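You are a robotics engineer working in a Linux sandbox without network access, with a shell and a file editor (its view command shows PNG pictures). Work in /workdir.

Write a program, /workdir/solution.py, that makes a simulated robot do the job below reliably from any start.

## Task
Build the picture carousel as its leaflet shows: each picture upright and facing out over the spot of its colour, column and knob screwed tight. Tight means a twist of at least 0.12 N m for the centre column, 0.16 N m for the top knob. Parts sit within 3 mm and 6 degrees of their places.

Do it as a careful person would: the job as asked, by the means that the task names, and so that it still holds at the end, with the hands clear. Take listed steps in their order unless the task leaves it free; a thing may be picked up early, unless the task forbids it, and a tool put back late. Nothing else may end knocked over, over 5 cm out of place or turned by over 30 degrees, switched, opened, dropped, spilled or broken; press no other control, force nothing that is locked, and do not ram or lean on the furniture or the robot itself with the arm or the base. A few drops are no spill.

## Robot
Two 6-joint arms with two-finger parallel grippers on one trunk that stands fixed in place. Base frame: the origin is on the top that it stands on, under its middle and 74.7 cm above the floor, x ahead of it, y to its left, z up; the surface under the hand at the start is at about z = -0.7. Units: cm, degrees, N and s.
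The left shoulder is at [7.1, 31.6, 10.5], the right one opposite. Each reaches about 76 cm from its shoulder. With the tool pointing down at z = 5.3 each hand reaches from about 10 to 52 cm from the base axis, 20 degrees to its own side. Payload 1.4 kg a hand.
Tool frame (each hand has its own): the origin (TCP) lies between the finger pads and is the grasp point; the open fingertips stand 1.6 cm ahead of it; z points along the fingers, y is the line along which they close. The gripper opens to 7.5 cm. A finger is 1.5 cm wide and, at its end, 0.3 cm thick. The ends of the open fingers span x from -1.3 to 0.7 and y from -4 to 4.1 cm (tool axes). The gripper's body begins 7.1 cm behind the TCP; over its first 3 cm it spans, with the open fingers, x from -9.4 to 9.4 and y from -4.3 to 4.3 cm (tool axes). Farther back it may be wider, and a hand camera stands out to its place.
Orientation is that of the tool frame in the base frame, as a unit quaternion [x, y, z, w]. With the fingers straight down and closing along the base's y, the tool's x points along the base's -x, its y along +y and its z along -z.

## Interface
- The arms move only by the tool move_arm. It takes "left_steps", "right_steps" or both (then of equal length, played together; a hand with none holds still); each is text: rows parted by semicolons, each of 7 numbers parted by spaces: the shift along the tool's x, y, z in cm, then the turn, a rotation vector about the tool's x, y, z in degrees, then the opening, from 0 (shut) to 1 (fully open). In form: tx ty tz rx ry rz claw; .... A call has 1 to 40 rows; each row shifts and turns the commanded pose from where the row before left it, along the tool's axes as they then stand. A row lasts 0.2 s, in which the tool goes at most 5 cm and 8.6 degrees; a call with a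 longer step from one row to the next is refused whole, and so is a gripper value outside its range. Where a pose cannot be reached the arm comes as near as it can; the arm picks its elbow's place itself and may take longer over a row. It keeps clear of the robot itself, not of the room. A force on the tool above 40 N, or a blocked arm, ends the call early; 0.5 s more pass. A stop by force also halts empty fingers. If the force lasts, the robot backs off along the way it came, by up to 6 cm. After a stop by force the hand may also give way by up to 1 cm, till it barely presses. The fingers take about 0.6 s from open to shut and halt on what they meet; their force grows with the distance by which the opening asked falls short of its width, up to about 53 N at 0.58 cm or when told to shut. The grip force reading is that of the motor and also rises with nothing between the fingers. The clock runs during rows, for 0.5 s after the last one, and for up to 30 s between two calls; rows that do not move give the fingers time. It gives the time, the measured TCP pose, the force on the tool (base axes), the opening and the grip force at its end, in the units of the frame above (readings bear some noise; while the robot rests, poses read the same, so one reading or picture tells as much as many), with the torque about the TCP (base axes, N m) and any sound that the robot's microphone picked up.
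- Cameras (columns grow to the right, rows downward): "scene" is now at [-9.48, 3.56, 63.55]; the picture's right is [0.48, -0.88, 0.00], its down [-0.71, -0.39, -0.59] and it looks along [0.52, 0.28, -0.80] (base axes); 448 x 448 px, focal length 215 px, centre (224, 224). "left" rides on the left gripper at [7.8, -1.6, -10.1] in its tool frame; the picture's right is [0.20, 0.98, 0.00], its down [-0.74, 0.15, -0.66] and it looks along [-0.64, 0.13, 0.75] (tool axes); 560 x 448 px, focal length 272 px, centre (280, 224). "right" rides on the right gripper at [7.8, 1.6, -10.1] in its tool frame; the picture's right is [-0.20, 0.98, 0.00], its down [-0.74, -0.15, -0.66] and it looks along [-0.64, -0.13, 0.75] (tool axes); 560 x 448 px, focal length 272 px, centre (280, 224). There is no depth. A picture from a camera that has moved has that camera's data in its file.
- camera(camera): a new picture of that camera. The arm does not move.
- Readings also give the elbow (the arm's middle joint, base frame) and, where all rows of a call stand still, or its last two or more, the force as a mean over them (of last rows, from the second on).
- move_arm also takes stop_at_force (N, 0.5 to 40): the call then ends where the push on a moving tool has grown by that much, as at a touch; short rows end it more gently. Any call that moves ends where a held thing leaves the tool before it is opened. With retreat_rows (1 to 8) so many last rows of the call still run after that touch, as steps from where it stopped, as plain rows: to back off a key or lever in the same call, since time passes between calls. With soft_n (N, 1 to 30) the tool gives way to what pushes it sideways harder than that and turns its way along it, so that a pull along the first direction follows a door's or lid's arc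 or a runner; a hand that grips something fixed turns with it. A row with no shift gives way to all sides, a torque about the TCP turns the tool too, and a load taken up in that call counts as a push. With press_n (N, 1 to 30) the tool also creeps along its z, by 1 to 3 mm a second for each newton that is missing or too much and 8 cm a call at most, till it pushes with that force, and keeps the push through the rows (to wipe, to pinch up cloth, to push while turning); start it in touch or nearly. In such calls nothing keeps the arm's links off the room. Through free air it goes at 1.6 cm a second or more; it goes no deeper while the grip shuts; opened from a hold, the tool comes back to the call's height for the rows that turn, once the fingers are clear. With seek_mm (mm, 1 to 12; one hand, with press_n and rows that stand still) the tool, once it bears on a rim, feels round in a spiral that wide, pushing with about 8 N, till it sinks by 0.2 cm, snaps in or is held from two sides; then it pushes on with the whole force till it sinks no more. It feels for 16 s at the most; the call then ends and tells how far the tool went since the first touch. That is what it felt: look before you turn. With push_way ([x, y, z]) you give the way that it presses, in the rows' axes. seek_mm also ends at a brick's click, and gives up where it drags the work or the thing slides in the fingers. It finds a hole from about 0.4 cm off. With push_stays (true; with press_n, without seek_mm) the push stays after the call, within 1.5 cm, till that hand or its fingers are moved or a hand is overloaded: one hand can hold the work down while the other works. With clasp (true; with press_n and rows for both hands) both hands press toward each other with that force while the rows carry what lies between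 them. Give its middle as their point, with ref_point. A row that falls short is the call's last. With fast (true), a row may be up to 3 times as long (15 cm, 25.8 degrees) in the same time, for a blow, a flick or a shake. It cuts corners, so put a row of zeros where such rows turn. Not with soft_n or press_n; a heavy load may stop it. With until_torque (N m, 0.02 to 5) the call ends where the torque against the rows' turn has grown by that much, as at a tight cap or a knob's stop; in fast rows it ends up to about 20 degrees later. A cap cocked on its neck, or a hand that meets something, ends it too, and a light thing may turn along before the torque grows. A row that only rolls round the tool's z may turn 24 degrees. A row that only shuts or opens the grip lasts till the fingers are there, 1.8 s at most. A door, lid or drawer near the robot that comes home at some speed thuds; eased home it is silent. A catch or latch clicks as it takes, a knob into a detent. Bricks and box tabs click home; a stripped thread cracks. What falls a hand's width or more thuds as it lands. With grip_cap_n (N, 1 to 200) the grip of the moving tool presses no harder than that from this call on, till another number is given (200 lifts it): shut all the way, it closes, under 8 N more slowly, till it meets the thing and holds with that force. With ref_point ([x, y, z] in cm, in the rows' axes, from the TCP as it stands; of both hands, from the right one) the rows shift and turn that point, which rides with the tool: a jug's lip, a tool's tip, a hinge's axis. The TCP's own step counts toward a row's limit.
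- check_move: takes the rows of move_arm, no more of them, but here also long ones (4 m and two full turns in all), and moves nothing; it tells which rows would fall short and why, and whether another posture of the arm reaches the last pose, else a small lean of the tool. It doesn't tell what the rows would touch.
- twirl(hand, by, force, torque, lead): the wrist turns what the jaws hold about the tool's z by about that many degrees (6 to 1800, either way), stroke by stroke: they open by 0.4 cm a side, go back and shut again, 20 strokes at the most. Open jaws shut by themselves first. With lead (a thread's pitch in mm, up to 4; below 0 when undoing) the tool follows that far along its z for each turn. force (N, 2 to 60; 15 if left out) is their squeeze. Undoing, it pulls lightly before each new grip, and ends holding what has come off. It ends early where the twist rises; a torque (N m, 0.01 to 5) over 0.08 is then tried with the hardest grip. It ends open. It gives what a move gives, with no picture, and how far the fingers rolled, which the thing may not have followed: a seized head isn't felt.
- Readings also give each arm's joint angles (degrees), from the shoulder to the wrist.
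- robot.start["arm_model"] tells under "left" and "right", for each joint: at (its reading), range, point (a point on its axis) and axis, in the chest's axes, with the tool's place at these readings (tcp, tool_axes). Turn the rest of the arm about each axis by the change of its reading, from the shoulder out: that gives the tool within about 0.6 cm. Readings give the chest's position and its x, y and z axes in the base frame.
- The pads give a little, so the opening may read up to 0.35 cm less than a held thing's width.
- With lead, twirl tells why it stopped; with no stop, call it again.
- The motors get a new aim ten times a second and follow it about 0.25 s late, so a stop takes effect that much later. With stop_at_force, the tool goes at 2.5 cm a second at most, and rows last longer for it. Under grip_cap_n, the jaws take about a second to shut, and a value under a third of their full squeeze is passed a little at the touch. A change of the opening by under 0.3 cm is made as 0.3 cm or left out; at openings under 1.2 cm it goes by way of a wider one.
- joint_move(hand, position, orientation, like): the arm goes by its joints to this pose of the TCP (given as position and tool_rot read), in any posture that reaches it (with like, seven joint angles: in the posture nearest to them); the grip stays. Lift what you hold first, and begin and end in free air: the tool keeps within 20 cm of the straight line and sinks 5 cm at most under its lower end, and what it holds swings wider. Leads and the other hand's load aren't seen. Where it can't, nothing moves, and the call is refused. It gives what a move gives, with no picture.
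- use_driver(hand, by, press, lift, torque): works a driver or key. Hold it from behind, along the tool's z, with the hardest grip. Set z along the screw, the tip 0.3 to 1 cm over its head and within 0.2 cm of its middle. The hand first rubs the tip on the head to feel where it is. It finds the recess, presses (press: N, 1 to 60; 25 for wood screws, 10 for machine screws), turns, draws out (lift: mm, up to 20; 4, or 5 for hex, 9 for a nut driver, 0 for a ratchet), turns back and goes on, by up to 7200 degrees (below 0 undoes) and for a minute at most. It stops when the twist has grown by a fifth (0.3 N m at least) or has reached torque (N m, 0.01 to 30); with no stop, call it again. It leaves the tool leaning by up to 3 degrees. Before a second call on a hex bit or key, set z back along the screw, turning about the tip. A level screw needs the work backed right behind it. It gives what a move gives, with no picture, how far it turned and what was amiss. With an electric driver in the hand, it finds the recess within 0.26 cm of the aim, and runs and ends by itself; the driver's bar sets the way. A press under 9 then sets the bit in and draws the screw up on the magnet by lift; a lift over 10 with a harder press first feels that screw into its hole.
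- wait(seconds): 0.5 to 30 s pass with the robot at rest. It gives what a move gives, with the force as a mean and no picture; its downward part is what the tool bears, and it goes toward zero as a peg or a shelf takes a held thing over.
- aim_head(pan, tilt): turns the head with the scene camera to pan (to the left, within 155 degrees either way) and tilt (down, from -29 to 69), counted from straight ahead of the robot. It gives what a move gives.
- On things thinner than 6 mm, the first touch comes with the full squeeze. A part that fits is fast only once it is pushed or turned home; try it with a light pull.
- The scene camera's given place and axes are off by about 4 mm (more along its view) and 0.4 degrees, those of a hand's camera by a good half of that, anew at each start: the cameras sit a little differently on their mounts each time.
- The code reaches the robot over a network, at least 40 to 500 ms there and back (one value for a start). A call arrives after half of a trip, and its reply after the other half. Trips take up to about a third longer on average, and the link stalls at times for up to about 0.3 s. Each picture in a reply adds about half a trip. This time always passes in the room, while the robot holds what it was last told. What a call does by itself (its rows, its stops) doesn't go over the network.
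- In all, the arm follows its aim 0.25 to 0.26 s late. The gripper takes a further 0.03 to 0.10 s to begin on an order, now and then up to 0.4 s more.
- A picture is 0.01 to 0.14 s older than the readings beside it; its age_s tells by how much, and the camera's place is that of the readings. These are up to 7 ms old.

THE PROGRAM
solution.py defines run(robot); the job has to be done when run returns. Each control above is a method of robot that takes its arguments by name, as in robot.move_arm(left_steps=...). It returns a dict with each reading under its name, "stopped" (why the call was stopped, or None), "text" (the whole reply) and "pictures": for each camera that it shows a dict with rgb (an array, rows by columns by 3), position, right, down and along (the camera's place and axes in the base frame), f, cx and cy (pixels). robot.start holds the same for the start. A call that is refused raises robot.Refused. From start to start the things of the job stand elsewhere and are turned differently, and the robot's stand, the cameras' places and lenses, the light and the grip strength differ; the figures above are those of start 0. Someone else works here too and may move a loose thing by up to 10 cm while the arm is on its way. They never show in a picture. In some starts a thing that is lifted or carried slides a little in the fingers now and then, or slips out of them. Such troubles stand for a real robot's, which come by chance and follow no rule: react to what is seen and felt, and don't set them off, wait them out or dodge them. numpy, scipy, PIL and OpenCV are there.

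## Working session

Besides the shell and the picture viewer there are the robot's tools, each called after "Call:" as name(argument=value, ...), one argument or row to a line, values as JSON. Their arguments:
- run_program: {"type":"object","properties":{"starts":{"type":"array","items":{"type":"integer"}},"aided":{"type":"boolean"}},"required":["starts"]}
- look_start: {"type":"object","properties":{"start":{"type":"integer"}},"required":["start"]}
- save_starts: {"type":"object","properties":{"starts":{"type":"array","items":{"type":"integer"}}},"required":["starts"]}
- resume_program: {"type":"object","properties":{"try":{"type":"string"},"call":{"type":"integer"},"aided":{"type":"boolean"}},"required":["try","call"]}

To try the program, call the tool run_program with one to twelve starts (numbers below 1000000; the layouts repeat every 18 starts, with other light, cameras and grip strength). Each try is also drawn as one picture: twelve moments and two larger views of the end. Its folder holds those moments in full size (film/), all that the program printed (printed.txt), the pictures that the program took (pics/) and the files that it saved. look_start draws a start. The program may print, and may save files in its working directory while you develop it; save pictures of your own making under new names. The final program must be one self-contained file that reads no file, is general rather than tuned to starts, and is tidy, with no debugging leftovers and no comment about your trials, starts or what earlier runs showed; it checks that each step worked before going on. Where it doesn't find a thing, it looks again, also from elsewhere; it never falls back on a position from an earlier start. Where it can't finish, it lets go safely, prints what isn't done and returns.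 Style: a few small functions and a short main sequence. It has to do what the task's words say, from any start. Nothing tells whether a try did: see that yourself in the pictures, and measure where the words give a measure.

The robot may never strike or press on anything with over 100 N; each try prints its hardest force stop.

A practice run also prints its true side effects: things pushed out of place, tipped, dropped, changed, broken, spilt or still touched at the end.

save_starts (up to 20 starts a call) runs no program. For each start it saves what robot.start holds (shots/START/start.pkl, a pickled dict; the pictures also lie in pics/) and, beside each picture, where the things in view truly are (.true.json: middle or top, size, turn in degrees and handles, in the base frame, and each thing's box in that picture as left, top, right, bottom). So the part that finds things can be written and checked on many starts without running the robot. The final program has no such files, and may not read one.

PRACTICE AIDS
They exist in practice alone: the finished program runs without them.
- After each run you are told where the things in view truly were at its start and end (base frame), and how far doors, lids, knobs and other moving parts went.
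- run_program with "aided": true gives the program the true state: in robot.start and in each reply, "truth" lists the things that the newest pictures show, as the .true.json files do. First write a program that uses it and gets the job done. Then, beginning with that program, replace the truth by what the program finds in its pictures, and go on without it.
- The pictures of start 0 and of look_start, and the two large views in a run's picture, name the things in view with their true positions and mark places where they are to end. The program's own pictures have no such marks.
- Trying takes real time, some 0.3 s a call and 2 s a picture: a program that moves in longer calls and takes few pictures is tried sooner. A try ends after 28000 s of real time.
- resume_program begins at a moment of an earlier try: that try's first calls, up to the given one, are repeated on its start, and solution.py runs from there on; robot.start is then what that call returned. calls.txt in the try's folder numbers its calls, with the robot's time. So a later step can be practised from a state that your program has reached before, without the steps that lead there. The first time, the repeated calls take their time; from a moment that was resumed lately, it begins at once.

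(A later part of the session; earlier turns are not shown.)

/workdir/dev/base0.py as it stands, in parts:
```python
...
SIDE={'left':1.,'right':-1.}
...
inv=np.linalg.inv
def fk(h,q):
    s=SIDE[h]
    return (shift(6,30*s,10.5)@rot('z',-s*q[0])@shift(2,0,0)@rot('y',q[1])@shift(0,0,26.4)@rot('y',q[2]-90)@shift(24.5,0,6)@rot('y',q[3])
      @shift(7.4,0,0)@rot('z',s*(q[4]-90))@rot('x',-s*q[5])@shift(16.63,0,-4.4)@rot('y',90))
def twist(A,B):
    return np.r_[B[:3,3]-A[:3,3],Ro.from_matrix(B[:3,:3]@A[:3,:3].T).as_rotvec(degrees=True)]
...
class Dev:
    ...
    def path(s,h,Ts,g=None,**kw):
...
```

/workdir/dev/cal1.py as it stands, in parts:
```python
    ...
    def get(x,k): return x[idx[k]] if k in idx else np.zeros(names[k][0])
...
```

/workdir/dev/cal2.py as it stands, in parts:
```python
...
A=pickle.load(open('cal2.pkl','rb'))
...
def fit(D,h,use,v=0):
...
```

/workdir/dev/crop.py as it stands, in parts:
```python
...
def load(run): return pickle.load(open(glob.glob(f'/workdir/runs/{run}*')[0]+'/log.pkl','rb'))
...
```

View /workdir/v/m.png

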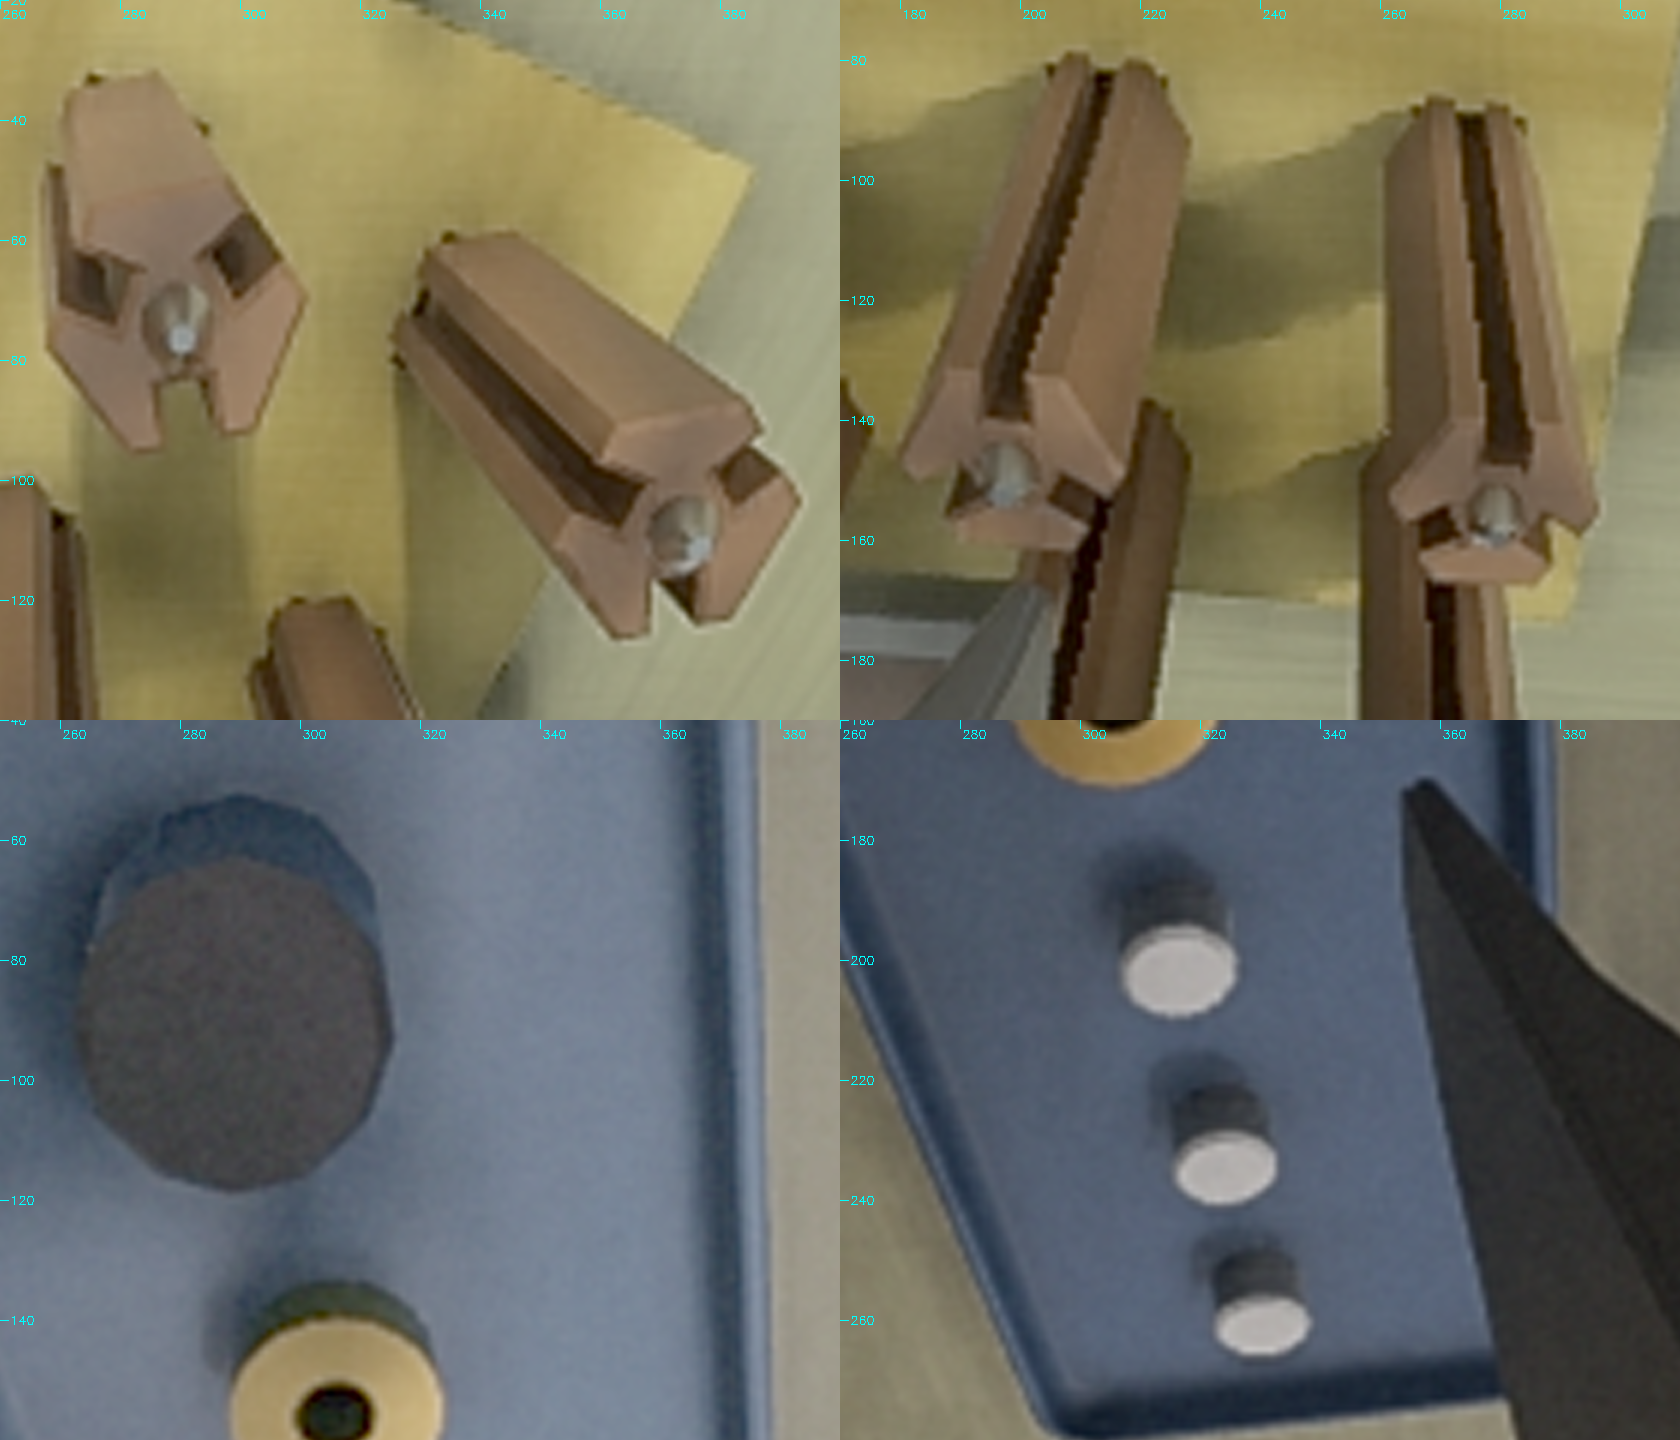

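```bash
mkdir -p /workdir/src; cd /workdir/src; cat > a_math.py <<'E'
"""Builds the picture carousel with two arms.

All parts are known shapes whose edges are fitted in the pictures. One Kalman filter holds their
poses together with the errors of the arms and cameras. Lengths are in cm, angles in degrees, and
z = 0 is the table top.
"""
import cv2
import numpy as np
from numpy.linalg import inv, norm
from scipy.optimize import linear_sum_assignment
from scipy.spatial import ConvexHull
from scipy.spatial.transform import Rotation


class Trouble(Exception):
    """A step did not work out."""


# ---------------------------------------------------------------- poses

def rot(axis, degrees):
    angle = np.radians(degrees)
    i, j = {"x": (1, 2), "y": (2, 0), "z": (0, 1)}[axis]
    pose = np.zeros(np.shape(angle) + (4, 4)) + np.eye(4)
    pose[..., i, i] = pose[..., j, j] = np.cos(angle)
    pose[..., j, i], pose[..., i, j] = np.sin(angle), -np.sin(angle)
    return pose


def shift(x=0.0, y=0.0, z=0.0):
    place = np.stack(np.broadcast_arrays(x, y, z), -1)
    pose = np.zeros(place.shape[:-1] + (4, 4)) + np.eye(4)
    pose[..., :3, 3] = place
    return pose


def to_pose(twist):
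    pose = shift(*twist[:3])
    pose[:3, :3] = Rotation.from_rotvec(twist[3:], degrees=True).as_matrix()
    return pose


def to_twist(pose):
    return np.r_[pose[:3, 3], Rotation.from_matrix(pose[:3, :3]).as_rotvec(degrees=True)]


def adjoint(pose):
    """Carries a small twist from the frame at `pose` to the frame that `pose` is given in."""
    turn = pose[:3, :3]
    return np.block([[turn, np.radians(np.cross(pose[:3, 3], turn.T).T)], [np.zeros((3, 3)), turn]])


def apply(pose, points):
    return points @ np.swapaxes(pose[..., :3, :3], -1, -2) + pose[..., None, :3, 3]


def yaw_of(pose):
    return np.degrees(np.arctan2(pose[..., 1, 0], pose[..., 0, 0]))


def tilt_of(pose):
    return np.degrees(np.arccos(np.clip(pose[..., 2, 2], -1, 1)))


def wrap(angle, period=360):
    return (angle + period / 2) % period - period / 2


def unit(vectors):
    return vectors / (norm(vectors, axis=-1, keepdims=True) + 1e-12)


# ---------------------------------------------------------------- arm kinematics, from the arm's own base

TOOL = shift(16.63, 0, -4.4) @ rot("y", 90)
LINK_MASSES = [(0, (0, 0, 0)), (1.4, (0, 0, 13)), (1.0, (12, 0, 5)), (0.45, (5, 0, 2)), (0.4, (1, 0, 0)), (0.7, (6, 0, -4))]


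def links(side, q):
    """The frame and the axis of each joint."""
    chain = [((0, 0, 10.5), "z", -side, 0), ((2, 0, 0), "y", 1, 0), ((0, 0, 26.4), "y", 1, 90),
             ((24.5, 0, 6), "y", 1, 0), ((7.4, 0, 0), "z", side, 90), ((0, 0, 0), "x", -side, 0)]
    frame, result = np.eye(4), []
    for j, (offset, axis, sign, zero) in enumerate(chain):
        frame = frame @ shift(*offset) @ rot(axis, sign * (q[..., j] - zero))
        result.append((frame, sign * frame[..., :3, "xyz".index(axis)]))
    return result


def forward(side, q):
    return links(side, q)[-1][0] @ TOOL


def inverse(side, pose):
    """Joint angles for a tool pose; where it is out of reach the elbow comes out straight."""
    wrist = pose @ inv(TOOL)
    x, y, z = np.moveaxis(wrist[..., :3, 3], -1, 0)
    heading = np.arctan2(y, x)
    turn = rot("z", -np.degrees(heading)) @ wrist
    pitch = np.arctan2(-turn[..., 2, 0], turn[..., 0, 0])
    out, up = np.hypot(x, y) - 2 - 7.4 * np.cos(pitch), z - 10.5 + 7.4 * np.sin(pitch)
    upper, fore = 26.4, np.hypot(24.5, 6)
    bend = np.arccos(np.clip((out ** 2 + up ** 2 - upper ** 2 - fore ** 2) / (2 * upper * fore), -1, 1))
    shoulder = np.arctan2(out, up) - np.arctan2(fore * np.sin(bend), upper + fore * np.cos(bend))
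    elbow = bend + np.arctan2(6, 24.5)
    swing = np.pi / 2 + side * np.arcsin(np.clip(turn[..., 1, 0], -1, 1))
    roll = side * np.arctan2(turn[..., 1, 2], turn[..., 1, 1])
    return np.degrees(np.stack([-side * heading, shoulder, elbow, pitch + np.pi / 2 - shoulder - elbow, swing, roll], -1))


def gravity_torques(side, q):
    mass, moment, torques = 0, 0, []
    for (frame, axis), (kilos, centre) in zip(links(side, q)[::-1], LINK_MASSES[::-1]):
        mass, moment = mass + kilos, moment + kilos * (frame @ [*centre, 1])[..., :3]
        torques.append((np.cross(moment - mass * frame[..., :3, 3], [0, 0, -0.0981]) * axis).sum(-1))
    return np.stack(torques[::-1], -1)


E
cat > /tmp/t.py <<'E'
import sys;sys.path[:0]=['/workdir/dev','/workdir/src']
import base0 as B
from a_math import *
for h,s in B.SIDE.items():
    q=np.array([20,15,70,60,110,-40.]);T=shift(6,30*s)@forward(s,q);print(abs(T-B.fk(h,q)).max(),inverse(s,forward(s,np.array([q,q+5]))),gravity_torques(s,q))
import pickle
d=pickle.load(open('/workdir/shots/0/start.pkl','rb'));print({k:v for k,v in d['pictures']['left'].items() if k!='rgb'});print(d.keys())
import json
for t in json.load(open('/workdir/shots/0/pics/000_scene.true.json'))['things'][:3]:print(t)
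l,s=pickle.load(open('/workdir/runs/009_start2/log.pkl','rb'))
seen={}
for p in s:
    for t in p['truth'] or []: seen.setdefault(t['name'],t)
for k,t in seen.items():print(k,t.get('centre'),t.get('size'),t.get('yaw'),t.get('foot_top_z'))
E
python3 /tmp/t.py; cd /workdir/dev; timeout 500 python3 - <<'E'
import re
src=open('cal2.py').read().split("b=['off'")[0]
exec(src)
for (run,h),D in A.items():
    print(run,h);fit(D,h,['off','mount','obj','sag','back','t0','r0'],1)
E
```

```text
7.105427357601002e-15 [[ 20.  15.  70.  60. 110. -40.]
 [ 25.  20.  75.  65. 115. -35.]] [ 0.    7.63  5.45  0.69 -0.26  0.16]
7.105427357601002e-15 [[ 20.  15.  70.  60. 110. -40.]
 [ 25.  20.  75.  65. 115. -35.]] [ 0.    7.63  5.45  0.69 -0.26  0.16]
{'position': array([15.41, 59.53, 20.64]), 'right': array([-0.22,  0.97,  0.  ]), 'down': array([0.74, 0.17, 0.65]), 'along': array([ 0.63,  0.15, -0.76]), 'f': 272.0, 'cx': 280.0, 'cy': 224.0, 'age_s': 0.032}
dict_keys(['stopped', 'text', 'time', 'left_position', 'left_tool_rot', 'left_contact_force', 'left_torque', 'left_finger_gap', 'left_grip_force', 'left_joint angles', 'left_elbow', 'right_position', 'right_tool_rot', 'right_contact_force', 'right_torque', 'right_finger_gap', 'right_grip_force', 'right_joint angles', 'right_elbow', 'chest position', 'chest axes', 'head pan, tilt', 'pictures', 'arm_model'])
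{'name': 'carousel foot', 'centre': [24.4, 12.1, 0.8], 'size': [12.0, 12.0, 3.0], 'yaw': 128.0, 'tilt': 0, 'foot_top_z': [-0.7, 2.3], 'box': [235, 241, 272, 276]}
{'name': 'turntable', 'centre': [25.5, 34.0, 1.6], 'size': [16.6, 14.4, 4.5], 'yaw': -18.0, 'tilt': 0, 'foot_top_z': [-0.7, 3.8], 'box': [177, 212, 220, 251]}
{'name': 'grooved post', 'centre': [46.2, 37.8, 5.1], 'size': [1.9, 2.2, 10.4], 'yaw': -63.0, 'tilt': 0, 'foot_top_z': [-0.1, 10.3], 'box': [214, 171, 220, 191]}
carousel foot [23.8, 17.2, 1.3] [12.0, 12.0, 3.0] -122.0 [-0.2, 2.8]
turntable [24.8, 35.8, 2.1] [16.6, 14.4, 4.5] -89.0 [-0.2, 4.3]
grooved post [38.7, 40.8, 5.6] [1.9, 2.2, 10.4] -63.0 [0.4, 10.8]
small red picture [22.8, -7.5, 4.5] [5.6, 0.3, 8.6] -93.0 [0.2, 8.8]
small yellow picture [17.1, 1.6, 4.5] [5.6, 0.3, 8.6] -93.0 [0.2, 8.8]
small green picture [29.5, 0.9, 4.5] [5.6, 0.3, 8.6] -93.0 [0.2, 8.8]
small blue picture [16.6, -7.1, 4.5] [5.6, 0.3, 8.6] -93.0 [0.2, 8.8]
small orange picture [29.0, -7.9, 4.5] [5.6, 0.3, 8.6] -93.0 [0.2, 8.8]
small purple picture [23.3, 1.3, 4.5] [5.6, 0.3, 8.6] -93.0 [0.2, 8.8]
carousel roof [27.8, 59.2, 0.7] [16.6, 14.4, 1.8] -3.0 [-0.2, 1.6]
brass collar [39.0, -7.1, 0.7] [2.2, 2.2, 0.9] 88.0 [0.2, 1.1]
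nylon glide [39.4, 3.9, 0.8] [1.4, 1.4, 1.1] 88.0 [0.2, 1.3]
008_start14 left
       off [-0.17, 0.11, -0.42, 2.93, 0.21, -0.2]
       mount [-0.18, -0.23, 0.33, -0.08, -0.04, 0.02]
       obj [-0.0, -0.0, 0.01, -0.0, 0.0, 0.04]
       sag [0.0, 0.06, 0.04, 0.73, 0.71, 0.52]
       back [-0.24, -0.08, -0.02, -0.05, -0.07, -0.06]
       t0 [0.96, -0.01, -1.01]
       r0 [-0.19, -0.71, 0.08]
008_start14 right
       off [0.12, 0.12, -0.29, -4.59, 0.22, -0.25]
       mount [0.11, 0.08, -0.33, -0.03, -0.05, -0.08]
       obj [-0.0, 0.0, 0.0, -0.0, -0.0, 0.08]
       sag [0.0, 0.05, 0.06, 0.33, 0.44, -0.18]
       back [-0.23, -0.02, -0.02, -0.03, -0.06, -0.07]
       t0 [-1.83, -0.17, -0.34]
       r0 [-0.19, -0.95, 0.05]
008_start32 left
       off [-0.22, 0.05, 0.39, 2.88, 0.18, -0.07]
       mount [-0.18, 0.17, -0.34, -0.29, 0.16, 0.2]
       obj [-0.0, -0.0, 0.01, -0.0, 0.0, 0.04]
       sag [0.0, 0.05, -0.12, 0.79, 0.92, 0.56]
       back [-0.23, -0.07, -0.0, -0.04, -0.09, -0.08]
       t0 [0.93, -0.03, -0.92]
       r0 [-0.12, -0.84, 0.1]
008_start32 right
       off [0.18, 0.24, -0.94, -4.4, 0.17, -0.11]
       mount [-0.35, 0.35, -0.15, 0.04, -0.05, 0.06]
       obj [-0.0, 0.0, 0.0, -0.0, -0.0, 0.08]
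       sag [0.0, 0.05, 0.15, 0.12, 0.18, 0.01]
       back [-0.23, -0.01, -0.02, -0.05, -0.08, -0.07]
       t0 [-1.78, -0.17, -0.46]
       r0 [-0.17, -1.18, 0.08]
008_start10 left
       off [-0.21, 0.25, -1.51, -2.83, 0.06, -2.63]
       mount [0.09, -0.26, -0.09, -0.09, -0.02, -0.0]
       obj [0.0, -0.0, 0.01, 0.0, 0.0, -0.04]
       sag [0.0, 0.04, 0.2, 0.58, 0.9, 0.57]
       back [-0.21, -0.02, -0.04, -0.08, -0.1, -0.1]
       t0 [-1.51, -0.21, -0.54]
       r0 [0.24, -0.72, 0.09]
008_start10 right
       off [0.32, -0.8, 1.7, -1.04, 0.33, -2.24]
       mount [0.07, 0.02, -0.2, -0.04, -0.12, -0.15]
       obj [-0.0, -0.0, 0.01, -0.0, 0.0, -0.01]
       sag [0.0, 0.08, -0.07, 0.37, 0.68, 0.65]
       back [-0.19, -0.09, 0.0, -0.01, -0.05, -0.05]
       t0 [0.18, 0.1, -0.74]
       r0 [-0.28, -1.38, 0.14]
```

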